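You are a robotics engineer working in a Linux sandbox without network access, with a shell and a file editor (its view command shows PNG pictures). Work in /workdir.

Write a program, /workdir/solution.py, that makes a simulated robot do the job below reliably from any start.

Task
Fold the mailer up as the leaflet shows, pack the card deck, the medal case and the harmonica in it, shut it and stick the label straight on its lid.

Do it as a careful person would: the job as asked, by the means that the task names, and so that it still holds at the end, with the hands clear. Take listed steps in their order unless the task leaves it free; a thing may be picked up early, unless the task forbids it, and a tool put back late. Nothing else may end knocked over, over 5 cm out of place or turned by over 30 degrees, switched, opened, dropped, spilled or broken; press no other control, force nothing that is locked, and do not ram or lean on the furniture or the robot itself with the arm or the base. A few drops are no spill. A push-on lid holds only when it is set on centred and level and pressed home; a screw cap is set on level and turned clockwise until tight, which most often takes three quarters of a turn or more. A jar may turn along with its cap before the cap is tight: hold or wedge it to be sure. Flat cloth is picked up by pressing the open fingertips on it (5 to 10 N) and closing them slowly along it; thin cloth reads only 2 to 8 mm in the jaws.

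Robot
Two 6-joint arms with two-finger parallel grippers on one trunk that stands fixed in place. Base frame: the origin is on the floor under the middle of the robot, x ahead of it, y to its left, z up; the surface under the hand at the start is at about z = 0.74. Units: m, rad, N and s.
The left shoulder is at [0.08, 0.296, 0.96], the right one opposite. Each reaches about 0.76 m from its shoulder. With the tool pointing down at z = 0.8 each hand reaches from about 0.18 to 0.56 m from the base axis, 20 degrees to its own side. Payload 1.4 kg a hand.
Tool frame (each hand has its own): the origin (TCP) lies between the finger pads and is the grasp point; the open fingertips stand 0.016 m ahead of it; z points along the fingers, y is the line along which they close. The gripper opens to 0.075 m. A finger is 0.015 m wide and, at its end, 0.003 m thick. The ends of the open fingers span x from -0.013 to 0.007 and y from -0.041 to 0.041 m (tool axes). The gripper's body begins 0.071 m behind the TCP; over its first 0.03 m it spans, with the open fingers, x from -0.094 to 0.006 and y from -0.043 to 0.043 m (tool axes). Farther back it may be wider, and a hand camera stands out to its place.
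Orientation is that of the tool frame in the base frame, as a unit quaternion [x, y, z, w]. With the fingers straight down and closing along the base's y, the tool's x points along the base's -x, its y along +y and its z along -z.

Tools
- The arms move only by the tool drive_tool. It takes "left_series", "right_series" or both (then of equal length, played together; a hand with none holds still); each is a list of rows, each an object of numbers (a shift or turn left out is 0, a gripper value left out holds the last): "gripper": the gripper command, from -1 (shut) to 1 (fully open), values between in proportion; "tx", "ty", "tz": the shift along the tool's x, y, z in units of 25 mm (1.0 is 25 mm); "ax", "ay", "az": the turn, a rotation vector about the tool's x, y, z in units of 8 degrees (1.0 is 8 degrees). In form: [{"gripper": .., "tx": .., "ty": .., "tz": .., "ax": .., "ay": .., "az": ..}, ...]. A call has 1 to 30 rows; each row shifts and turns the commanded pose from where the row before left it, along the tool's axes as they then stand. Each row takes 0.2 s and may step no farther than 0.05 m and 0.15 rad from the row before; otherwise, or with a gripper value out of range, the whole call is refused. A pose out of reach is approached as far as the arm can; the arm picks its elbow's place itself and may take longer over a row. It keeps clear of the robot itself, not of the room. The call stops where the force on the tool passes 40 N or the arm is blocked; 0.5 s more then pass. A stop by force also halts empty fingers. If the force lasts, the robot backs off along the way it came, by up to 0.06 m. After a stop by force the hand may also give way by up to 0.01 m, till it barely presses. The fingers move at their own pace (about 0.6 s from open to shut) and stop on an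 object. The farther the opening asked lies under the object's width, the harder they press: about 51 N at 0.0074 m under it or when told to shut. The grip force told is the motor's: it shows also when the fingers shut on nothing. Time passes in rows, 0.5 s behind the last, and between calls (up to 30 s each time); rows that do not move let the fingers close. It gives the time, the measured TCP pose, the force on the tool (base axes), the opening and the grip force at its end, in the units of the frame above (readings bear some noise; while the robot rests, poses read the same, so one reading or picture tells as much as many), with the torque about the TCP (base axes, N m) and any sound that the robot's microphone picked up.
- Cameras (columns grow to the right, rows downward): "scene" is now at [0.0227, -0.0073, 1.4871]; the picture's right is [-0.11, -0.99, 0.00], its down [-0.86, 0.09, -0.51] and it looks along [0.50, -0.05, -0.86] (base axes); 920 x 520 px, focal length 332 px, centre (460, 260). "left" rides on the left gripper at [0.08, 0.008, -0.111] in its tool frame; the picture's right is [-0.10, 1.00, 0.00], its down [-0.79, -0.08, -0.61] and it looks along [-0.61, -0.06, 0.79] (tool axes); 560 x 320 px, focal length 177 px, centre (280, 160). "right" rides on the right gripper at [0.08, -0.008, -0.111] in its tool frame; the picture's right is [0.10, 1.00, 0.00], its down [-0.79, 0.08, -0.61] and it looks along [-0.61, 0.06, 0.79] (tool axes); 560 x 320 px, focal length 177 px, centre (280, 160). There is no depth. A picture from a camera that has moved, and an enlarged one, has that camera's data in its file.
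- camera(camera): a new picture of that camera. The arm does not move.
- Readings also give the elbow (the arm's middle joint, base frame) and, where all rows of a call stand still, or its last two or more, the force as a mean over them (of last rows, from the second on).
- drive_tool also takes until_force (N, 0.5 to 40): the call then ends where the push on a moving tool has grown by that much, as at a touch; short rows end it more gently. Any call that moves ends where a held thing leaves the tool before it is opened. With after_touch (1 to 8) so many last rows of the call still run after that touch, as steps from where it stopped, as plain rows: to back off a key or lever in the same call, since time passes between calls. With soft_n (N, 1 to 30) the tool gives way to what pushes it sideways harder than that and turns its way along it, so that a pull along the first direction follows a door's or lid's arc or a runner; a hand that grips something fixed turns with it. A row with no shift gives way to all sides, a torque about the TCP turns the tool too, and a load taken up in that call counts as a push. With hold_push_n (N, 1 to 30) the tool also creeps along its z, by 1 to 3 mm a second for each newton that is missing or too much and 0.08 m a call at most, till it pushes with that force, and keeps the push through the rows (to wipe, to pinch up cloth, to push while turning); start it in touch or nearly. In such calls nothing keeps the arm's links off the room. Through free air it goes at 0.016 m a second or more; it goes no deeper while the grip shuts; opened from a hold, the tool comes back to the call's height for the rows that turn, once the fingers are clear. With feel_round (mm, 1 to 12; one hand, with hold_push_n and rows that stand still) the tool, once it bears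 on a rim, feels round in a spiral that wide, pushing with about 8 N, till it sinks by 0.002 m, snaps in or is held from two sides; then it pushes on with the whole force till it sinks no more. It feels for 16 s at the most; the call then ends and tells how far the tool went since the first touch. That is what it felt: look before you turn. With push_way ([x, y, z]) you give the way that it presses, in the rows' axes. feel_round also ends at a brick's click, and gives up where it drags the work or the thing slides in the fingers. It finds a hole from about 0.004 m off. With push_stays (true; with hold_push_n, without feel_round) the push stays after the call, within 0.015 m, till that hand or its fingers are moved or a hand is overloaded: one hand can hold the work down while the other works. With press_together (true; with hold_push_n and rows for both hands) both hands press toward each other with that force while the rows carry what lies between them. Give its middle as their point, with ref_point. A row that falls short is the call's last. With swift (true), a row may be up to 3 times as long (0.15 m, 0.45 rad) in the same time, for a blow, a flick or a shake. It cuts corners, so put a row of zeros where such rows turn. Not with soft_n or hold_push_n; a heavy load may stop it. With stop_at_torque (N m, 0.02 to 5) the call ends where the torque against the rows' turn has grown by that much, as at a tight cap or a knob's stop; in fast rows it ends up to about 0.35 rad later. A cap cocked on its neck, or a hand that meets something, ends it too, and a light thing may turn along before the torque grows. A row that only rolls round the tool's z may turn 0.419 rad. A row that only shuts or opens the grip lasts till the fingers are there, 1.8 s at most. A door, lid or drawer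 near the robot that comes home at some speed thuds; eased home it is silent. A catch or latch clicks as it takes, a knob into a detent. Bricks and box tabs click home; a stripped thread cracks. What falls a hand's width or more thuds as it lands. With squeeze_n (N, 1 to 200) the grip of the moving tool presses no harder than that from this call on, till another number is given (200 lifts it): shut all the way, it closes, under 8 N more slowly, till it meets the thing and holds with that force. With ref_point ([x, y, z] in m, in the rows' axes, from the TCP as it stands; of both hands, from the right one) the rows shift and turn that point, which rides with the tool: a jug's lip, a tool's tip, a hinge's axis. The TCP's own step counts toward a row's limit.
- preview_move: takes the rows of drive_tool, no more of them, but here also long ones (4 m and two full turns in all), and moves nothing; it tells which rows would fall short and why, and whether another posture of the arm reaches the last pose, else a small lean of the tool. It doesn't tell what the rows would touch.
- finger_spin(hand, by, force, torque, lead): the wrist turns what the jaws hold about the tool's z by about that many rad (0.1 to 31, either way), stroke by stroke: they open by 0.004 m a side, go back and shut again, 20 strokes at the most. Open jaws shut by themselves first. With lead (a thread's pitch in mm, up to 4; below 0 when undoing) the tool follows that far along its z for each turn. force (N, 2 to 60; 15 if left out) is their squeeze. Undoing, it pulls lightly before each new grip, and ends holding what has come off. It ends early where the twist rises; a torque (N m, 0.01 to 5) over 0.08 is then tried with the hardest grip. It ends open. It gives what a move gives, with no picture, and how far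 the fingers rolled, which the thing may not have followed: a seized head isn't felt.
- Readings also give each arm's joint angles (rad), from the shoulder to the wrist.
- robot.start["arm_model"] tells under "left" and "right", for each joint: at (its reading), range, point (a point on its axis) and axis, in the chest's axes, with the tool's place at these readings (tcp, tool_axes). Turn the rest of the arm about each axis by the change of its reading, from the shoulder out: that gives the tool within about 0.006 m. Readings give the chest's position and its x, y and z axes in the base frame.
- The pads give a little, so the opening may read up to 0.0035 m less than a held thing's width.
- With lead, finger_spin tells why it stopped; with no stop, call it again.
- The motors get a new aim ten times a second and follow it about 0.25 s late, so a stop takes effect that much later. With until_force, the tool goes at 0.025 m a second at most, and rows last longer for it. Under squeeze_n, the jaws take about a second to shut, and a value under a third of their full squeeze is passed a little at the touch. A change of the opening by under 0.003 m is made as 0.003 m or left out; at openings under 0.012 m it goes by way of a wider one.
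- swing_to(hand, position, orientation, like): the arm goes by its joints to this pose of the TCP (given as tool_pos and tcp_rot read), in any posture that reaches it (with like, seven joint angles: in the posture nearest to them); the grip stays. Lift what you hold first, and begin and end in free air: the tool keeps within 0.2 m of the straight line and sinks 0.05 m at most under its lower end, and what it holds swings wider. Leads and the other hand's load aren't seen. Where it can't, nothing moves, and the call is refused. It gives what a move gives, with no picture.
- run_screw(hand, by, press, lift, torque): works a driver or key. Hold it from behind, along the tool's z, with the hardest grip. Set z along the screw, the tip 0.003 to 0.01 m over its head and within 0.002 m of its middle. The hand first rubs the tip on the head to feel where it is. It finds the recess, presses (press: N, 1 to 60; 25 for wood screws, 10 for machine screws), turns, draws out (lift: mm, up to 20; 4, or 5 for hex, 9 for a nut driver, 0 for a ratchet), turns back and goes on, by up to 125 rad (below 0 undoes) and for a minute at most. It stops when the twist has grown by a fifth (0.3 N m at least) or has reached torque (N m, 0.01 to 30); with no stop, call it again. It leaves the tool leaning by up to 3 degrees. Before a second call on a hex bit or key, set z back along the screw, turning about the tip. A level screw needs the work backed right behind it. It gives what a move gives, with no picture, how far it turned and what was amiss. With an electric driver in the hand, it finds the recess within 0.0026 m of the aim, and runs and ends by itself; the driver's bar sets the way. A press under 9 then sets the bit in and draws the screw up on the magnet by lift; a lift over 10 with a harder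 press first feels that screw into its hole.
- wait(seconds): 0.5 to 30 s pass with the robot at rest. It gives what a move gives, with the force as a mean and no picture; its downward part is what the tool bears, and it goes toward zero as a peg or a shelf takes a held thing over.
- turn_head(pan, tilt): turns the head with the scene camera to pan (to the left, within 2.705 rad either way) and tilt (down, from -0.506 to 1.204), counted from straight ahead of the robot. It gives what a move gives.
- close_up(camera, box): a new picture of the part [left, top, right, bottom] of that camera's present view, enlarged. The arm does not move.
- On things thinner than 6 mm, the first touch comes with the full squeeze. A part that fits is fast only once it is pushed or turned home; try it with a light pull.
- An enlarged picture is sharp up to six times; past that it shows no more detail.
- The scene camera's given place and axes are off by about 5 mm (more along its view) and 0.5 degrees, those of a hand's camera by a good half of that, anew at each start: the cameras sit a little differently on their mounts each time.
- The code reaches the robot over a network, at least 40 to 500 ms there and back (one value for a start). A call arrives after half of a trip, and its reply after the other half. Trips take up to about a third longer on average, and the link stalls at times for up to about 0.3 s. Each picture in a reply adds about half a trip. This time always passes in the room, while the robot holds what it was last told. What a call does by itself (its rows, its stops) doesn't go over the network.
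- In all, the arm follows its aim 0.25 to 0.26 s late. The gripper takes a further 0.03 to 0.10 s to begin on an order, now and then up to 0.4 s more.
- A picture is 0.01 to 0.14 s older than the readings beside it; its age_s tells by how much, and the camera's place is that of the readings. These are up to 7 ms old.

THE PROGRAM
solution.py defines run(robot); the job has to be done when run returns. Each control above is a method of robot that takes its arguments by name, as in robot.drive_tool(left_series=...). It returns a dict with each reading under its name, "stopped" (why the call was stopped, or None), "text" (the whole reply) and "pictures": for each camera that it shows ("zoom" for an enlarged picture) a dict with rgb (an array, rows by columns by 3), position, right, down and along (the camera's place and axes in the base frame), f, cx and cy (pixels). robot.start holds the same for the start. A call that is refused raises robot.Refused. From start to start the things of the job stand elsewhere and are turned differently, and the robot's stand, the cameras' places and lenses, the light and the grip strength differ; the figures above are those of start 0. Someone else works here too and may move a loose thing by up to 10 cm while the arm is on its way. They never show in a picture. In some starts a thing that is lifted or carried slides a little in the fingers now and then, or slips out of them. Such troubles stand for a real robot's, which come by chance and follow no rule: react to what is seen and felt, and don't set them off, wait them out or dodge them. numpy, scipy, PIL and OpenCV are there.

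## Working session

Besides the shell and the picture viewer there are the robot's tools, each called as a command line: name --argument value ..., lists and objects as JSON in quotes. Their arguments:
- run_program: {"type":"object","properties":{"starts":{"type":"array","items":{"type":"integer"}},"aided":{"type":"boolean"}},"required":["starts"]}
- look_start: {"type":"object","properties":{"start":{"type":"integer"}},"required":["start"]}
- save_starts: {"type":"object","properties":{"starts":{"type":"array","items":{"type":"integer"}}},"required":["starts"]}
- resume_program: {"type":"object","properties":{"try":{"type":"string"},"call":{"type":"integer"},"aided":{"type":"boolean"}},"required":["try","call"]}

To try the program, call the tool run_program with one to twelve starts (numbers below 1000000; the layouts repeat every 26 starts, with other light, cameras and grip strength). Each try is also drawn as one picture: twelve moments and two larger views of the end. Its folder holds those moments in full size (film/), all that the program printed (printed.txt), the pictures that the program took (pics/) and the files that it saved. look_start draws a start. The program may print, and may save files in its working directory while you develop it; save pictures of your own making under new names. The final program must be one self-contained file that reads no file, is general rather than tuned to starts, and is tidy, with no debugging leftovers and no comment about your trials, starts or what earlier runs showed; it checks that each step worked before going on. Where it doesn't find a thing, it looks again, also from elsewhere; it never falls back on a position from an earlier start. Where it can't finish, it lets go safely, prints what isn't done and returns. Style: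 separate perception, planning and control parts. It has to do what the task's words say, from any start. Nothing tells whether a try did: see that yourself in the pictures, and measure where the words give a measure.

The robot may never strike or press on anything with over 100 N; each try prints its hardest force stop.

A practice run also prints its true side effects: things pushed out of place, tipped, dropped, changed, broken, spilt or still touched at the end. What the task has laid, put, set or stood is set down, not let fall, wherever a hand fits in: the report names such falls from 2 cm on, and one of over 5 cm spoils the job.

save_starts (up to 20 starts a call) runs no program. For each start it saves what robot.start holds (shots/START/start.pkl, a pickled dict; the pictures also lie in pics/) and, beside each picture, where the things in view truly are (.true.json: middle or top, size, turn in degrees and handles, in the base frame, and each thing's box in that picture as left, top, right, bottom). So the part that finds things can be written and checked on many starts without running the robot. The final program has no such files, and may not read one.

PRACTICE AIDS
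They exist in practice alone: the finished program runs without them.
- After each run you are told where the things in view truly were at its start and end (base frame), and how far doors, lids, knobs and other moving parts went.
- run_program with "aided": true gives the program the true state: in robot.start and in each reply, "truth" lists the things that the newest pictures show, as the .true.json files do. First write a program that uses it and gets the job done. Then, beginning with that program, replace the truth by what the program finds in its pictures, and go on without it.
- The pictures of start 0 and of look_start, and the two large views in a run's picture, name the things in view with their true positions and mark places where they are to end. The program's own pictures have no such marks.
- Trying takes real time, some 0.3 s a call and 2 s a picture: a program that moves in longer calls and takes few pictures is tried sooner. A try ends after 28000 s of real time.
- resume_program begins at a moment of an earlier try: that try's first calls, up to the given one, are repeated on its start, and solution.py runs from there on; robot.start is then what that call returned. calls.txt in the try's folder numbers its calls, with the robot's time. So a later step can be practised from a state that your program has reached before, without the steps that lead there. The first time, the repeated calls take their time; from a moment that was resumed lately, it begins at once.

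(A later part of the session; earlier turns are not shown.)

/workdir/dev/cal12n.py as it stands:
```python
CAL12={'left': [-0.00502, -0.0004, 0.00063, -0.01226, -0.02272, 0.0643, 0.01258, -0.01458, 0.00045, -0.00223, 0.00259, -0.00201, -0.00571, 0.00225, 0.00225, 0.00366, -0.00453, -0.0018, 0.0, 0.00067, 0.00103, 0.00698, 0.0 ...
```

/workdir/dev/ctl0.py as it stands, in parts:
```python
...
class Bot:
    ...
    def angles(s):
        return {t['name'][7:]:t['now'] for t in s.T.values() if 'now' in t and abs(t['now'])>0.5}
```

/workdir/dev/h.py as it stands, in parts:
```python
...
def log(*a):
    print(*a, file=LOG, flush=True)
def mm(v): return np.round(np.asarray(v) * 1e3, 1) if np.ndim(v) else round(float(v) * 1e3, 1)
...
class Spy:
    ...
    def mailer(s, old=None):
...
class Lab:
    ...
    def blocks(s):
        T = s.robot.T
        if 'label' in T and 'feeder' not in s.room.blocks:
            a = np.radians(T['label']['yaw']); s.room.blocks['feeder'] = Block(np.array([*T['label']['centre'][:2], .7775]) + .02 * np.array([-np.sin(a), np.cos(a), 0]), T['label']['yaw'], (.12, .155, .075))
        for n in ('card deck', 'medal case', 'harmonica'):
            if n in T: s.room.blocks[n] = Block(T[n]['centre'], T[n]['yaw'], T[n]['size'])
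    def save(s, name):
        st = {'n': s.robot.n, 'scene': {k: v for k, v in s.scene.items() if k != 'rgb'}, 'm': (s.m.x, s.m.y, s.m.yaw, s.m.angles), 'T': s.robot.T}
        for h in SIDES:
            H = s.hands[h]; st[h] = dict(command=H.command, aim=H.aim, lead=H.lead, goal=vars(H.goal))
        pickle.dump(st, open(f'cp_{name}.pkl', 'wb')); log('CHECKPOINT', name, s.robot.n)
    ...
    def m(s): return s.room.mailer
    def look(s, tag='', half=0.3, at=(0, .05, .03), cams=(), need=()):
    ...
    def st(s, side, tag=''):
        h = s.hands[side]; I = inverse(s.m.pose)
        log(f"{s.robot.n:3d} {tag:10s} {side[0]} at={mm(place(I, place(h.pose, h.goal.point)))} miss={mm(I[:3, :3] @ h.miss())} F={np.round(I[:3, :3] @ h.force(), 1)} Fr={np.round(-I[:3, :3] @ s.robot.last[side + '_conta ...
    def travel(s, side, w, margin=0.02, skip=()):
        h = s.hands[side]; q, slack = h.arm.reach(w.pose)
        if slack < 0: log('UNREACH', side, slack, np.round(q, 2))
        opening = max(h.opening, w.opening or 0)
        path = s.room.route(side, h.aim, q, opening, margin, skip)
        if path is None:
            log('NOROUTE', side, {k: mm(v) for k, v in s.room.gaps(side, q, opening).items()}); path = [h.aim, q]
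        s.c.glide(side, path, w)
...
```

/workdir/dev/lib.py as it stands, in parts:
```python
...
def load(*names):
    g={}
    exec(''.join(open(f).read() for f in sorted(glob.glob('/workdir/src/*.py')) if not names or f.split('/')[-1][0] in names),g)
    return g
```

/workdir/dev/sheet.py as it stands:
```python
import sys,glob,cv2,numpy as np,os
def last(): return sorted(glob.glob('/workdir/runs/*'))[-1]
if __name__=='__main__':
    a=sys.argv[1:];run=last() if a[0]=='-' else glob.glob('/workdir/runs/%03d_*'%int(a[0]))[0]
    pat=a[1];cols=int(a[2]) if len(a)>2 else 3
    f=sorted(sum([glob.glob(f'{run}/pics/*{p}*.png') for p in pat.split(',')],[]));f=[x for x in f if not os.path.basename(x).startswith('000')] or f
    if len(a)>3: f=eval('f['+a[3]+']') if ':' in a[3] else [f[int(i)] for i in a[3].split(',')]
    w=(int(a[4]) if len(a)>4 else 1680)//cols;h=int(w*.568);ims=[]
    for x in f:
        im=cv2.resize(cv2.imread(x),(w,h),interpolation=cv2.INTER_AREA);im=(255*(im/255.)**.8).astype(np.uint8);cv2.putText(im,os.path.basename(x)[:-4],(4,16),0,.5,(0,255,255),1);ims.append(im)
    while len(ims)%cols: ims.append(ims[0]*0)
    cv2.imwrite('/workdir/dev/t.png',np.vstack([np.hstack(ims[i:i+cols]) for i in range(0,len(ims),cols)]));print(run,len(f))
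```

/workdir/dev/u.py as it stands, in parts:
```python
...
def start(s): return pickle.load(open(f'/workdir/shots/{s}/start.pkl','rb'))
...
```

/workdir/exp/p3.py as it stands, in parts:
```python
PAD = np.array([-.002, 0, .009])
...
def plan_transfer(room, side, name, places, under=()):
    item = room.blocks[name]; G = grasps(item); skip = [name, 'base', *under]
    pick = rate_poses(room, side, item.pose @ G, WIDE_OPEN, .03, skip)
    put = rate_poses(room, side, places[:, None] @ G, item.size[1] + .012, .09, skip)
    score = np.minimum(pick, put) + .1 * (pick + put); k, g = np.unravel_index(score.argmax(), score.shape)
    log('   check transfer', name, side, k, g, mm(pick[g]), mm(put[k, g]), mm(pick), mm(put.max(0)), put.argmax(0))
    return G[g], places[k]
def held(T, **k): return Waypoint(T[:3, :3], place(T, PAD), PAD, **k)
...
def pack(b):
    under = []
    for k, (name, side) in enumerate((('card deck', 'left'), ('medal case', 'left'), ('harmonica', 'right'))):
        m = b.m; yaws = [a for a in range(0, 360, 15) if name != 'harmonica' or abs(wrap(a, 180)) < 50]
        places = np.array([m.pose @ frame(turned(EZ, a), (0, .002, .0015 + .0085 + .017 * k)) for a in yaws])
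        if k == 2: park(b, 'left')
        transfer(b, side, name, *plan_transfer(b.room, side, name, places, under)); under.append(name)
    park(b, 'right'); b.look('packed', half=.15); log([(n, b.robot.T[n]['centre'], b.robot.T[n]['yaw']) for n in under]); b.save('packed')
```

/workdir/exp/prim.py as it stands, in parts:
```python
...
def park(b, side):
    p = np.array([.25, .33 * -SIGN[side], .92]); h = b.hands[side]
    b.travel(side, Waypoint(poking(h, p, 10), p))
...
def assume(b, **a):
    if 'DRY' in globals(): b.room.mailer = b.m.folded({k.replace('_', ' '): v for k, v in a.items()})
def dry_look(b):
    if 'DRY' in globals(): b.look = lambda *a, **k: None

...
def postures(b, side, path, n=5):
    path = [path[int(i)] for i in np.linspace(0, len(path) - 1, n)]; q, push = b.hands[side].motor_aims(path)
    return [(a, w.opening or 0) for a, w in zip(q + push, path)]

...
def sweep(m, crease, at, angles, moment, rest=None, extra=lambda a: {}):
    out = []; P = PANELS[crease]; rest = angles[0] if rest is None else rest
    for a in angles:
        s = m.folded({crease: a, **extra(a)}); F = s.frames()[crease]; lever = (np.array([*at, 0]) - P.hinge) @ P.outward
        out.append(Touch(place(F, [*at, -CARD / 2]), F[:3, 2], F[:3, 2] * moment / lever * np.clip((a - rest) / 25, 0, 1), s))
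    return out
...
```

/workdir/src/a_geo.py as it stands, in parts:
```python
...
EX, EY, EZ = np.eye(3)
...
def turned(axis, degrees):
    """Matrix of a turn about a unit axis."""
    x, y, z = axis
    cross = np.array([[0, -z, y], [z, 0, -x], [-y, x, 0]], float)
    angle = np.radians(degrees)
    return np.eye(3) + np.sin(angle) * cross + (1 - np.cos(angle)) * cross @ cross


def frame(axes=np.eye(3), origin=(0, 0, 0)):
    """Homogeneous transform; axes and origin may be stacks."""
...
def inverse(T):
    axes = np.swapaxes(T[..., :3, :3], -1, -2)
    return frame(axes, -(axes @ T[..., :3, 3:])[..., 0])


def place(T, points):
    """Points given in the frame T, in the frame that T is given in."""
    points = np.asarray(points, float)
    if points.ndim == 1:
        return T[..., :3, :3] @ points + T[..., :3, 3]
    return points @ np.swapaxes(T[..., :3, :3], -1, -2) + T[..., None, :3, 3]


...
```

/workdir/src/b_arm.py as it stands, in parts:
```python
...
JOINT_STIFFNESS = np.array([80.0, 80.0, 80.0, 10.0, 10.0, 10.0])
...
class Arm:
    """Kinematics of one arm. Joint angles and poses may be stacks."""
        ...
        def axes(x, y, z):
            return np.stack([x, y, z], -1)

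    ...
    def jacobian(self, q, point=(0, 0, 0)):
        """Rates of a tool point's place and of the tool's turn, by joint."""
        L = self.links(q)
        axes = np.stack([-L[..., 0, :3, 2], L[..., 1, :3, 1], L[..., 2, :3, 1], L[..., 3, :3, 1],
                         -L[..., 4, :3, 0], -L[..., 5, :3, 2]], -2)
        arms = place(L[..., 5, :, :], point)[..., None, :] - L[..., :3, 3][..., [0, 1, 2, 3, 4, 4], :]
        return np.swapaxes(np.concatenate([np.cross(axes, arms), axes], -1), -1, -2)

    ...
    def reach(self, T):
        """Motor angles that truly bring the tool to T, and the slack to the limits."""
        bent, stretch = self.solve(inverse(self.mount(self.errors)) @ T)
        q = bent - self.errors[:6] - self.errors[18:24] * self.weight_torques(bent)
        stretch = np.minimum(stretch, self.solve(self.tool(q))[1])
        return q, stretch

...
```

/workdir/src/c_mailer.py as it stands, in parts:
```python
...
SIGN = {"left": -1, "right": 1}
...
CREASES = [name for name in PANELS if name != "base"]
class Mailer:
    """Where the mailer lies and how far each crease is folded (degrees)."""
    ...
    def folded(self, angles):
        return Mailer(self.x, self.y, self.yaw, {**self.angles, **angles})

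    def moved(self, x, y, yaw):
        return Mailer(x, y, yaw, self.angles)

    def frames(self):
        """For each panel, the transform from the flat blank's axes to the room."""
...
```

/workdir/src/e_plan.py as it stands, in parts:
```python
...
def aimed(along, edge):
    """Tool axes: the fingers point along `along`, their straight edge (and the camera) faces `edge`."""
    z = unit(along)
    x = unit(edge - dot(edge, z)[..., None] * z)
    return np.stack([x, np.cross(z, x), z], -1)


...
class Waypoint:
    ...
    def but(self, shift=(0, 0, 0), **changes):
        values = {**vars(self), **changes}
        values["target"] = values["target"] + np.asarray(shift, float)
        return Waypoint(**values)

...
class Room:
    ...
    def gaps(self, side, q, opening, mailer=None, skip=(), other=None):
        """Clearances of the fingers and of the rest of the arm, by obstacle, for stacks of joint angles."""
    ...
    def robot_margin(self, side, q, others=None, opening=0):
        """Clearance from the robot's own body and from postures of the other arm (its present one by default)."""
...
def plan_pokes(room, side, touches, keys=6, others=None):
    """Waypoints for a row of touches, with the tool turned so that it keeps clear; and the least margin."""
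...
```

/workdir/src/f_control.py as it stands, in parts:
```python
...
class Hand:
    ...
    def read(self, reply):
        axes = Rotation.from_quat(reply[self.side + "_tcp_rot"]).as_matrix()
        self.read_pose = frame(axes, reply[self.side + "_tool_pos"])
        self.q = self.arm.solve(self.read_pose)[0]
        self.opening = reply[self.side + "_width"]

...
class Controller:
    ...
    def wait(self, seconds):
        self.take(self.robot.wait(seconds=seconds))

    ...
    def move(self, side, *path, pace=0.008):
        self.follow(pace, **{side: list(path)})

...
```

```bash
cd /workdir && python3 - <<'EOF'
s=open('exp/p3.py').read()
s=s.replace("""        places = np.array([m.pose @ frame(turned(EZ, a), (0, .002, .0015 + .0085 + .017 * k)) for a in yaws])
""","""        half = b.room.blocks[name].size[1] / 2; most = np.degrees(.0035 / half)
        places = np.array([m.pose @ frame(turned(EZ, a) @ turned(EX, r), (0, .0, .0015 + .0085 + .017 * k + half * abs(np.sin(np.radians(r))))) for a in yaws for r in (0, most, -most)])
""").replace("score = np.minimum(pick, put) + .1 * (pick + put);","score = np.minimum(pick, put) + .1 * (pick + put) - .01 * abs(places[:, None, 2, 1]);").replace(", mm(pick), mm(put.max(0)), put.argmax(0))",", np.round(inverse(room.mailer.pose) @ places[k], 2)[:3, :2].T.ravel())")
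open('exp/p3.py','w').write(s)
EOF
dev/mk prim+p3+pack1 12 51:box
```

```text
   check transfer card deck left 54 5 20.0 7.3 [-0. -1.  0.  1. -0.  0.]
   check transfer medal case left 54 5 20.0 14.9 [-0. -1.  0.  1. -0.  0.]
   check transfer harmonica right 40 2 20.0 13.9 [ 0.97 -0.26  0.    0.25  0.93  0.26]
 rows 325
resume runs/051_start12 call 292
```

resume_program --try "051_start12" --call 292 --aided true

```text
start 12: the program ran to its end; ended at 820 s after 31 calls; force stops 0; side effects: none; picture: runs/052_start12/film.png
truly, at the start (base frame, m): mailer middle [0.41, 0.033, 0.741], turned -87.0 degrees; card deck middle [0.47, 0.441, 0.748], turned -139.0 degrees; mailer inside top [0.414, 0.033, 0.743], turned -87.0 degrees; medal case middle [0.597, 0.334, 0.748], turned -174.0 degrees; harmonica middle [0.296, -0.266, 0.748], turned -151.0 degrees; label middle [0.524, -0.319, 0.815], turned -88.0 degrees; mailer left front ear middle [0.31, 0.15, 0.741], turned to -0.0 degrees (shut 90.0, open 0.0); mailer left wall top middle [0.402, 0.208, 0.741], turned to 0.0 degrees (shut 90.0, open 0.0); mailer left inner wall middle [0.4, 0.247, 0.741], turned to 0.0 degrees (shut 90.0, open 0.0); mailer left outer wall middle [0.403, 0.168, 0.741], turned to -0.0 degrees (shut 90.0, open 0.0); mailer right front ear middle [0.321, -0.093, 0.741], turned to -0.0 degrees (shut 90.0, open 0.0); mailer front wall middle [0.315, 0.029, 0.741], turned to -0.0 degrees (shut 90.0, open 0.0); mailer left back ear middle [0.498, 0.159, 0.741], turned to 0.0 degrees (shut 90.0, open 0.0); mailer right outer wall middle [0.416, -0.102, 0.741], turned to -0.0 degrees (shut 90.0, open 0.0); mailer right wall top middle [0.418, -0.142, 0.741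], turned to 0.0 degrees (shut 90.0, open 0.0); mailer back wall middle [0.505, 0.037, 0.741], turned to -0.0 degrees (shut 90.0, open 0.0)
truly, at the end (base frame, m): mailer middle [0.387, 0.001, 0.741], turned -90.0 degrees; card deck middle [0.386, 0.001, 0.751], turned 179.0 degrees; mailer inside top [0.391, 0.001, 0.743], turned -90.0 degrees; medal case middle [0.383, 0.001, 0.768], turned 180.0 degrees; harmonica middle [0.386, 0.006, 0.785], turned -104.0 degrees; label middle [0.524, -0.319, 0.815], turned -88.0 degrees; mailer left wall top middle [0.387, 0.097, 0.814], turned to 90.7 degrees (shut 90.0, open 0.0); mailer left lid wing middle [0.447, 0.116, 0.872], turned to 0.1 degrees (shut 90.0, open 0.0); mailer right wall top middle [0.388, -0.094, 0.814], turned to 93.2 degrees (shut 90.0, open 0.0); mailer left front ear middle [0.354, 0.096, 0.777], turned to 89.5 degrees (shut 90.0, open 0.0); mailer right front ear middle [0.355, -0.094, 0.777], turned to 89.5 degrees (shut 90.0, open 0.0); mailer right lid wing middle [0.449, -0.113, 0.872], turned to -0.0 degrees (shut 90.0, open 0.0); mailer left outer wall middle [0.386, 0.1, 0.778], turned to 89.6 degrees (shut 90.0, open 0.0); mailer right outer wall middle [0.388, -0.097, 0.778], turned to 89.6 degrees (shut 90.0, open 0.0); mailer left inner wall middle [0.387, 0.093, 0.778], turned to 88.7 degrees (shut 90.0, open 0.0); mailer right inner wall middle [0.388, -0.09, 0.778], turned to 86.2 degrees (shut 90.0, open 0.0)
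truly, parts that move: mailer left front ear turns from 90 (shut) to 0 (open) degrees: -0 at the start, -0 to 89.5 on the way, 89.5 at the end; mailer left wall top turns from 90 (shut) to 0 (open) degrees: 0 at the start, 0 to 90.7 on the way, 90.7 at the end; mailer left inner wall turns from 90 (shut) to 0 (open) degrees: 0 at the start, 0 to 88.7 on the way, 88.7 at the end; mailer left outer wall turns from 90 (shut) to 0 (open) degrees: -0 at the start, -0 to 89.6 on the way, 89.6 at the end; mailer right front ear turns from 90 (shut) to 0 (open) degrees: -0 at the start, -0 to 90 on the way, 89.5 at the end; mailer front wall turns from 90 (shut) to 0 (open) degrees: -0 at the start, -0 to 89.2 on the way, 89.2 at the end; mailer left back ear turns from 90 (shut) to 0 (open) degrees: 0 at the start, 0 to 0 on the way, 0 at the end; mailer right outer wall turns from 90 (shut) to 0 (open) degrees: -0 at the start, -0 to 90.3 on the way, 89.6 at the end
```

```bash
cd /workdir && dev/lg; python3 dev/sheet.py - zoom 1 "-1:" 900
```

```text
/workdir/runs/052_start12
294 at item l at=[-439.5 82.2 10.7] miss=[-0.5 0.8 0.7] F=[-0.2 -0.4 0.1] Fr=[-0.9 1.6 -2.1] w=74.9
295 gripped l at=[-439.8 82.5 10.6] miss=[-0.2 0.5 0.7] F=[ 0.2 -0.6 0.1] Fr=[-0.2 0.3 -0.5] w=55.7
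296 lifted l at=[-438.2 79.7 37.6] miss=[-1.8 3.3 3.8] F=[ 0.2 -0.4 1.6] Fr=[-1. 1. 3.1] w=55.7
300 set l at=[ 2. -4. 13.2] miss=[-2. 4. 1.7] F=[-0.2 0.7 -3.1] Fr=[ 0. 0.2 -5.3] w=55.7
304 at item l at=[-331. 209.4 10.3] miss=[-2. 0.6 1.1] F=[-0.1 -0.6 0.3] Fr=[-0.5 1.3 -1.1] w=74.9
305 gripped l at=[-331.1 209.8 9.7] miss=[-1.9 0.2 1.6] F=[ 0.1 -0.2 -0.1] Fr=[ 0.3 1.2 -0.5] w=49.9
306 lifted l at=[-331.2 205.9 35.8] miss=[-1.8 4.1 5.6] F=[ 0.2 -1.7 3.2] Fr=[-0.7 2.1 2.3] w=49.9
310 set l at=[ 0.9 -4.2 27.3] miss=[-0.9 4.2 4.6] F=[-0.2 0.2 -2. ] Fr=[ 0.8 0.5 -2.2] w=49.9
314 at item r at=[278.4 -93.3 9.9] miss=[ 1.6 2.3 -1.9] F=[ 0.1 0. -1.3] Fr=[-0.3 -0.4 -0.3] w=74.4
315 gripped r at=[278.8 -93.7 8.9] miss=[ 1.2 2.7 -0.9] F=[ 0.1 0. -1.6] Fr=[-0.6 -0.6 -0.1] w=26.6
316 lifted r at=[278.1 -92.8 39.5] miss=[ 1.9 1.8 -1.5] F=[0.1 0.4 1.3] Fr=[-0.1 -2.3 2.7] w=26.6
320 set r at=[-1.6 -4.3 49.9] miss=[ 1.5 3.9 -1. ] F=[ 0.3 0.6 -3.4] Fr=[-4.5 4.6 -2.3] w=26.6
 LOOK 323 packed 0.387 0.001 -90.0 FW=90.4 BW=89.1 LFE=89.5 LOW=89.6 LWT=90.7 LIW=88.7 RFE=89.5 ROW=89.6 RWT=93.2 RIW=86.2
[('card deck', [0.386, 0.001, 0.751], 179.0), ('medal case', [0.383, 0.001, 0.768], 180.0), ('harmonica', [0.386, 0.006, 0.785], -104.0)]
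CHECKPOINT packed 323
/workdir/runs/052_start12 1
```

View /workdir/dev/t.png

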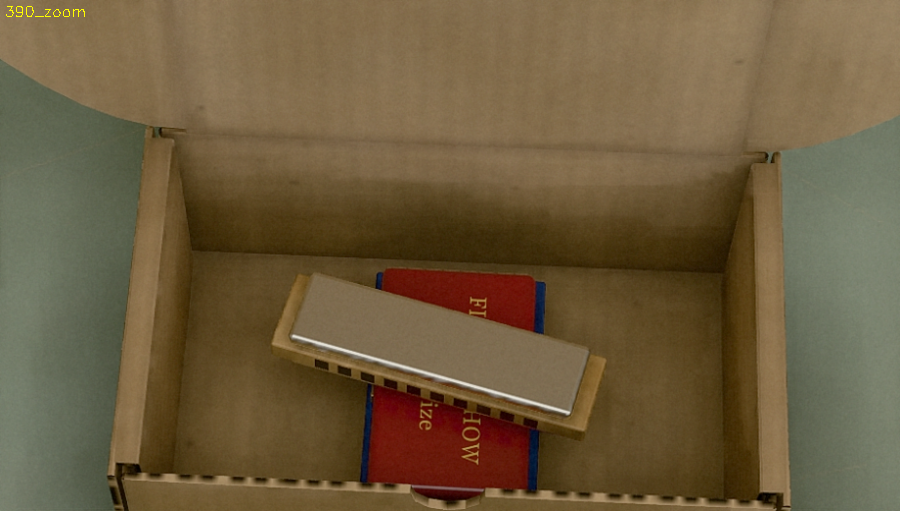

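```bash
cd /workdir
cat > exp/p4.py <<'EOF'
def bites(points, ways):
    """Tool poses in the flat blank's axes that bite a panel at points, pointing along ways (deg)."""
    return np.array([frame(A, np.array([*p, 0]) - A @ PAD) for p in points for a in ways for d in [turned(EZ, a) @ EX] for f in (1, -1) for A in [aimed(d, f * np.cross(EZ, d))]])
def plan_clamp(room, side, panel, G, states, others=(), down=0, opening=.024):
    arm = room.hands[side].arm; score = np.full(len(G), .025); why = np.zeros(len(G), object)
    def cut(live, v, name):
        idx = np.flatnonzero(live); why[idx[v < score[idx]]] = name; score[idx] = np.minimum(score[idx], v)
    for k, m in enumerate(states):
        q, slack = arm.reach(m.frames()[panel] @ G); cut(score > -9, slack * .08, 'slack%d' % k); live = score > min(0, np.sort(score)[-8:][0] - 1e-9); q = q[live]
        qc = q - down * arm.jacobian(q, PAD)[:, 2] / JOINT_STIFFNESS; o = opening if k == 0 else .003
        for n, (f, r) in room.gaps(side, q, o, mailer=m, skip=['arm', panel]).items(): cut(live, np.minimum(f + .008, r), n + str(k))
        cut(live, room.gaps(side, q, o, mailer=m, skip=['arm'])['mailer'][1] + .01, 'palm')
        for a in (q, qc): cut(live, room.robot_margin(side, a, others), 'robot')
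    k = np.argmax(score); log('   check clamp', side, panel, mm(score[k]), why[k], mm(place(G[k], PAD)), np.round(G[k][:3, 2], 2), np.round(G[k][:3, 0], 2))
    return G[k], score[k]
def biting(m, panel, G, **k): return held(m.frames()[panel] @ G, **k)
def clamp(b, side, panel, G, down=0, opening=.024):
    w = biting(b.m, panel, G, opening=opening)
    b.travel(side, w.but(-.04 * w.axes[:, 2])); b.c.move(side, w, pace=.012); b.c.move(side, *[w.but(opening=0)] * 4, w.but(opening=0, force=-down * EZ)); b.st(side, 'clamp')
def unclamp(b, side, opening=.024):
    w = b.hands[side].goal.but(force=0 * EZ); b.c.move(side, w, *[w.but(opening=opening)] * 3, w.but(-.05 * w.axes[:, 2], opening=opening), pace=.012)
def front_bites(side): return bites([(SIGN[side] * x, -.114) for x in (.035, .05, .065)], range(30, 151, 15))
def wing_touches(m, P, top):
    name = P + ' lid wing'; a = m.angles[name]; l0 = m.angles['lid']
    T = sweep(m, name, (SIGN[P] * .138, .188), np.r_[a - 20, np.linspace(a, top, 19)], .14, a - 5, lambda x: {'lid': l0 + 7 * np.cos(np.radians(x)) * np.clip((x - a) / 14, 0, 1)}); T[0].mailer = m
    return T
def fold_wing(b, P, top=152, hold=10):
    name = P + ' lid wing'; m = b.m; path, margin = plan_pokes(b.room, P, wing_touches(m, P, top)); I = inverse(m.pose)[:3, :3]; see = dict(half=.16, at=(SIGN[P] * .05, .03, .11))
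    log('   check wing', name, 'margin %.3f' % margin, [np.round(I @ w.axes[:, 2], 1).tolist() for w in path[::6]])
    b.travel(P, path[0]); b.c.move(P, *path[:10], pace=.01); b.look(**see, need={name: 70}); b.c.move(P, *path[10:], pace=.01); b.st(P, 'wing end'); b.look(**see, need={name: top}); b.c.wait(hold)
    w = path[len(path) // 2].but(force=0 * EZ)
    b.c.move(P, *[p.but(force=0 * EZ) for p in path[:len(path) // 2:-2]], w, w.but(-.04 * w.axes[:, 2]), pace=.015)
    b.look('rest', **see, need={name: 90}); assume(b, **{name: 90})
def crank_tuck(b, P, top=150, hold=10):
    m = b.m; s = SIGN[P]; a = m.angles['tuck flap']; st = [m.folded({'tuck flap': x}) for x in np.linspace(a, top, 6)]; see = dict(half=.16, at=(0, .03, .15))
    G, _ = plan_clamp(b.room, P, 'tuck flap', bites([(s * x, y) for x in (.062, .068) for y in (.275, .287, .297)], [90 + s * d for d in range(60, 181, 10)]), st, None)
    clamp(b, P, 'tuck flap', G); path = [biting(m.folded({'tuck flap': x}), 'tuck flap', G, opening=0) for x in np.linspace(a, top, 16)]
    b.c.move(P, *path, pace=.012); b.st(P, 'cranked'); b.look(**see, need={'tuck flap': top}); b.c.wait(hold)
    b.c.move(P, *path[:8:-1], pace=.012); unclamp(b, P); b.look('rest', **see, need={'tuck flap': 85}); assume(b, tuck_flap=85)
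EOF
cat > exp/lid1.py <<'EOF'
def run(robot):
    b = Lab(robot, CAL12); dry_look(b); c = b.c
    for n in ('card deck', 'medal case', 'harmonica'): b.room.blocks.pop(n)
    b.blocks = lambda: None
    goal = b.m.moved(.39, .02, -110)
    path, _ = plan_pokes(b.room, 'right', wing_touches(goal.folded({'tuck flap': 85}), 'right', 152), others=[])
    G, _ = plan_clamp(b.room, 'left', 'front wall', front_bites('left'), [b.m, goal], postures(b, 'right', path), 14); clamp(b, 'left', 'front wall', G)
    c.move('left', biting(goal, 'front wall', G, opening=0), biting(goal, 'front wall', G, opening=0, force=-14 * EZ)); b.room.mailer = goal; b.look('held'); b.save('held')
    crank_tuck(b, 'right'); b.save('tuck'); fold_wing(b, 'right'); b.save('wing1'); park(b, 'right'); unclamp(b, 'left'); park(b, 'left'); b.look('free')
    goal = b.m.moved(.39, -.0, -80)
    path, _ = plan_pokes(b.room, 'left', wing_touches(goal, 'left', 152), others=[])
    G, _ = plan_clamp(b.room, 'right', 'front wall', front_bites('right'), [b.m, goal], postures(b, 'left', path), 14); clamp(b, 'right', 'front wall', G)
    c.move('right', biting(goal, 'front wall', G, opening=0), biting(goal, 'front wall', G, opening=0, force=-14 * EZ)); b.room.mailer = goal; b.look('held')
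    fold_wing(b, 'left'); park(b, 'left'); unclamp(b, 'right'); park(b, 'right'); b.look('free', half=.16, at=(0, .03, .11)); b.save('wings')
EOF
dev/mk prim+p3+p4+lid1 12 52:packed
```

```text
   check clamp left front wall 11.8 mailer0 [ -35. -114.    0.] [0.87 0.5  0.  ] [-0.5   0.87  0.  ]
   check clamp right tuck flap -42.6 slack5 [ 62. 297.   0.] [-1.  0.  0.] [-0. -1.  0.]
   check wing right lid wing margin 0.019 [[-0.7, -0.1, -0.7], [-0.7, -0.1, -0.7], [-0.7, 0.2, -0.7], [-0.6, 0.6, -0.4]]
   check clamp right front wall 9.7 mailer1 [  50. -114.    0.] [-0.71  0.71  0.  ] [ 0.71  0.71 -0.  ]
   check wing left lid wing margin 0.013 [[0.7, -0.2, -0.7], [0.7, -0.2, -0.7], [0.7, 0.1, -0.7], [0.7, 0.3, -0.6]]
 rows 420
resume runs/052_start12 call 323
```

```bash
cd /workdir && cat > /tmp/k.py <<'EOF'
import sys;sys.path.insert(0,'/workdir/dev');import lib,u,numpy as np
g=lib.load();globals().update(g);exec(open('/workdir/exp/p3.py').read());exec(open('/workdir/exp/p4.py').read())
np.set_printoptions(suppress=True,linewidth=200,precision=2)
arm=Arm(u.start(12),'right');print(arm.limits.T)
box={n:90 for n in CREASES};box.update({'lid':0,'tuck flap':0,'left lid wing':0,'right lid wing':0})
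for pose in ((.39,.02,-110),(.40,.0,-130),(.42,-.03,-150),(.45,0,-90)):
  m=Mailer(*pose,box);print(pose)
  for d in (150,165,180,195,210,225):
    for G in bites([(.065,.287)],[d]):
        r=[arm.reach(m.folded({'tuck flap':t}).frames()['tuck flap']@G) for t in (0,50,100,150)]
        print(d,G[1,0].round(1),np.array([x[1] for x in r]),'q4',np.array([x[0][3] for x in r]),'q5',np.array([x[0][4] for x in r]),'q6',np.array([x[0][5] for x in r]))
EOF
python3 /tmp/k.py
```

```text
[[-2.58 -1.54  0.03 -1.54  0.03 -2.06]
 [ 3.02  2.06  3.05  1.54  3.11  2.06]]
(0.39, 0.02, -110)
150 -0.9 [-0.96 -1.21 -0.64 -0.73] q4 [-2.5  -2.75 -0.21 -0.14] q5 [2.37 2.78 3.04 2.61] q6 [-0.64 -0.15  2.7  -2.79]
150 0.9 [-0.95 -1.02  0.06  0.52] q4 [-2.48 -2.55  0.11  0.12] q5 [2.3  2.77 3.04 2.58] q6 [ 2.6   3.02 -0.37  0.29]
165 -1.0 [-0.45 -0.5   0.01 -0.96] q4 [-1.99 -2.03 -1.52 -1.11] q5 [2.52 2.69 2.75 2.62] q6 [-0.38  0.54  1.85  3.01]
165 1.0 [-0.74 -0.6   0.27  0.47] q4 [-2.18 -2.05 -1.2  -0.68] q5 [2.46 2.74 2.84 2.63] q6 [ 2.8  -2.66 -1.26 -0.11]
180 -1.0 [ 0.36  0.12 -0.31 -0.56] q4 [-1.18 -1.41 -1.84 -1.94] q5 [2.55 2.42 2.37 2.47] q6 [-0.    0.87  1.75  2.62]
180 1.0 [-1.08 -0.21 -0.02 -0.01] q4 [-1.57 -1.56 -1.55 -1.55] q5 [2.55 2.56 2.56 2.56] q6 [ 3.14 -2.27 -1.4  -0.52]
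195 -1.0 [ 0.64  0.34 -0.49 -0.83] q4 [-0.39 -0.96 -2.02 -2.37] q5 [2.46 2.07 1.93 2.22] q6 [0.34 0.98 1.72 2.43]
195 1.0 [-0.7  -0.05 -0.26 -0.64] q4 [-0.73 -1.19 -1.79 -2.18] q5 [2.52 2.29 2.22 2.36] q6 [-2.76 -2.11 -1.44 -0.77]
210 -0.9 [ 0.81  0.44 -0.54 -1.02] q4 [ 0.17 -0.62 -2.08 -2.56] q5 [2.3  1.7  1.48 1.93] q6 [0.54 0.99 1.73 2.37]
210 0.9 [-0.45 -0.   -0.46 -1.01] q4 [-0.06 -0.86 -2.   -2.54] q5 [2.37 1.96 1.82 2.11] q6 [-2.51 -2.06 -1.44 -0.88]
225 -0.7 [ 0.96  0.6  -0.52 -1.1 ] q4 [ 0.58 -0.32 -2.06 -2.63] q5 [2.1  1.36 1.06 1.65] q6 [0.63 0.92 1.76 2.39]
225 0.7 [-0.33 -0.04 -0.6  -1.21] q4 [ 0.41 -0.53 -2.14 -2.75] q5 [2.17 1.59 1.37 1.82] q6 [-2.39 -2.1  -1.42 -0.88]
(0.4, 0.0, -130)
150 -0.9 [-1.03 -0.95  0.06 -0.95] q4 [-2.57 -2.49 -1.47 -0.78] q5 [2.03 2.48 2.66 2.31] q6 [-0.29  0.49  1.89  3.01]
150 0.9 [-1.03 -0.87  0.34  0.64] q4 [-2.57 -2.41 -1.13 -0.36] q5 [1.97 2.55 2.77 2.33] q6 [ 2.9  -2.72 -1.19 -0.11]
165 -1.0 [-0.48 -0.48 -0.29 -0.7 ] q4 [-2.02 -2.01 -1.82 -1.61] q5 [2.11 2.22 2.25 2.18] q6 [-0.16  0.76  1.78  2.76]
165 1.0 [-0.94 -0.57  0.03  0.39] q4 [-2.31 -2.11 -1.51 -1.05] q5 [2.06 2.38 2.48 2.27] q6 [ 3.   -2.43 -1.34 -0.34]
180 -1.0 [ 0.29  0.06 -0.48 -0.68] q4 [-1.24 -1.48 -2.01 -2.21] q5 [2.12 1.87 1.79 1.96] q6 [-0.    0.87  1.75  2.62]
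180 1.0 [-1.08 -0.26 -0.25 -0.24] q4 [-1.8  -1.79 -1.78 -1.78] q5 [2.12 2.12 2.12 2.12] q6 [ 3.14 -2.27 -1.4  -0.52]
195 -1.0 [ 0.49  0.25 -0.53 -0.97] q4 [-0.55 -0.99 -2.06 -2.5 ] q5 [2.06 1.5  1.32 1.71] q6 [0.14 0.88 1.75 2.57]
195 1.0 [-0.92 -0.15 -0.47 -0.83] q4 [-1.04 -1.39 -2.01 -2.37] q5 [2.11 1.79 1.7  1.9 ] q6 [-2.98 -2.21 -1.41 -0.62]
210 -0.9 [ 0.75  0.43 -0.5  -1.1 ] q4 [-0.02 -0.58 -2.03 -2.64] q5 [1.97 1.18 0.92 1.48] q6 [0.25 0.8  1.79 2.6 ]
210 0.9 [-0.79 -0.19 -0.62 -1.18] q4 [-0.33 -0.9  -2.15 -2.72] q5 [2.03 1.43 1.23 1.65] q6 [-2.85 -2.25 -1.39 -0.63]
225 -0.7 [ 1.05  0.68 -0.49 -1.17] q4 [ 0.4  -0.17 -2.02 -2.7 ] q5 [1.86 0.94 0.59 1.29] q6 [0.3  0.65 1.88 2.68]
225 0.7 [-0.71 -0.32 -0.68 -1.36] q4 [ 0.2  -0.42 -2.22 -2.9 ] q5 [1.92 1.09 0.78 1.41] q6 [-2.77 -2.38 -1.32 -0.55]
(0.42, -0.03, -150)
150 -0.9 [-1.15 -0.95 -0.22 -0.64] q4 [-2.68 -2.48 -1.75 -1.09] q5 [1.59 2.03 2.16 1.87] q6 [-0.01  0.78  1.78  2.7 ]
150 0.9 [-1.13 -0.91  0.1   0.41] q4 [-2.67 -2.45 -1.44 -0.58] q5 [1.59 2.21 2.42 1.99] q6 [ 3.13 -2.46 -1.32 -0.37]
165 -1.0 [-0.56 -0.51 -0.4  -0.56] q4 [-2.09 -2.05 -1.94 -1.84] q5 [1.6  1.66 1.68 1.64] q6 [-0.01  0.87  1.74  2.62]
165 1.0 [-1.08 -0.73 -0.18  0.2 ] q4 [-2.45 -2.26 -1.72 -1.2 ] q5 [1.59 1.95 2.05 1.82] q6 [ 3.14 -2.32 -1.38 -0.48]
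180 -1.0 [ 0.15  0.05 -0.44 -0.77] q4 [-1.23 -1.48 -1.98 -2.3 ] q5 [1.6  1.3  1.22 1.4 ] q6 [-0.    0.87  1.75  2.62]
180 1.0 [-1.08 -0.42 -0.41 -0.4 ] q4 [-1.96 -1.96 -1.95 -1.94] q5 [1.6  1.6  1.61 1.6 ] q6 [ 3.14 -2.27 -1.4  -0.52]
195 -1.0 [ 0.36  0.31 -0.41 -1.  ] q4 [-0.55 -0.95 -1.95 -2.54] q5 [1.59 0.99 0.82 1.19] q6 [0.01 0.78 1.78 2.69]
195 1.0 [-1.08 -0.25 -0.55 -0.98] q4 [-1.13 -1.42 -2.09 -2.51] q5 [1.6  1.23 1.12 1.36] q6 [-3.13 -2.31 -1.38 -0.49]
210 -0.9 [ 0.63  0.56 -0.42 -1.14] q4 [-0.05 -0.42 -1.95 -2.67] q5 [1.59 0.77 0.5  1.06] q6 [0.01 0.58 1.88 2.83]
210 0.9 [-1.07 -0.41 -0.62 -1.29] q4 [-0.38 -0.77 -2.15 -2.83] q5 [1.59 0.9  0.67 1.15] q6 [-3.13 -2.47 -1.31 -0.37]
225 -0.7 [ 0.93  0.61 -0.63 -1.23] q4 [ 0.36  0.16 -2.17 -2.76] q5 [1.58 0.64 0.25 0.99] q6 [0.01 0.29 2.2  2.99]
225 0.7 [-1.07 -0.73 -0.82 -1.47] q4 [ 0.15 -0.09 -2.35 -3.01] q5 [1.59 0.68 0.31 1.02] q6 [-3.13 -2.79 -1.05 -0.18]
(0.45, 0, -90)
150 -0.9 [-0.91 -1.78 -1.11  0.23] q4 [-2.44  3.32  2.65  1.26] q5 [2.6  2.71 2.75 2.67] q6 [-1.3  -1.36 -1.63 -1.83]
150 0.9 [-0.83 -2.11 -1.31  0.03] q4 [-2.37  3.64  2.64  1.51] q5 [2.57 2.75 2.81 2.69] q6 [2.   1.91 1.47 1.15]
165 -1.0 [-0.69 -1.8  -0.55 -0.02] q4 [-2.22  3.33  2.09  0.75] q5 [2.85 2.96 3.01 2.92] q6 [-1.13 -1.1  -1.74 -2.08]
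165 1.0 [-0.69 -2.21 -0.97  0.19] q4 [-2.23  3.75  2.51  0.9 ] q5 [2.83 2.97 3.03 2.91] q6 [2.15 2.19 1.33 0.91]
180 -1.0 [ 0.1   0.12  0.11 -0.56] q4 [-0.91 -1.15 -1.43 -1.44] q5 [3.01 2.99 2.98 3.  ] q6 [-0.    0.87  1.75  2.62]
180 1.0 [-1.08 -0.21  0.1   0.1 ] q4 [-1.15 -1.15 -1.14 -1.14] q5 [3.01 3.01 3.01 3.01] q6 [ 3.14 -2.27 -1.4  -0.52]
195 -1.0 [ 0.28  0.41 -0.16 -0.67] q4 [ 0.54 -0.59 -1.69 -2.2 ] q5 [2.83 2.7  2.65 2.75] q6 [0.99 1.25 1.66 2.02]
195 1.0 [ 0.05  0.26  0.1  -0.54] q4 [ 0.44 -0.56 -1.44 -2.07] q5 [2.85 2.77 2.75 2.8 ] q6 [-2.01 -1.8  -1.51 -1.24]
210 -0.9 [ 0.53  0.75 -0.3  -0.84] q4 [ 0.93 -0.41 -1.84 -2.37] q5 [2.57 2.36 2.27 2.44] q6 [1.14 1.29 1.65 1.95]
210 0.9 [ 0.22  0.32 -0.09 -0.78] q4 [ 0.83 -0.43 -1.62 -2.32] q5 [2.6  2.49 2.45 2.53] q6 [-1.84 -1.74 -1.52 -1.34]
225 -0.7 [ 0.33  0.79 -0.38 -0.9 ] q4 [ 1.21 -0.26 -1.92 -2.44] q5 [2.31 1.99 1.86 2.12] q6 [1.15 1.27 1.66 1.96]
225 0.7 [ 0.24  0.31 -0.24 -0.92] q4 [ 1.06 -0.33 -1.78 -2.45] q5 [2.34 2.17 2.11 2.24] q6 [-1.82 -1.75 -1.52 -1.34]
```

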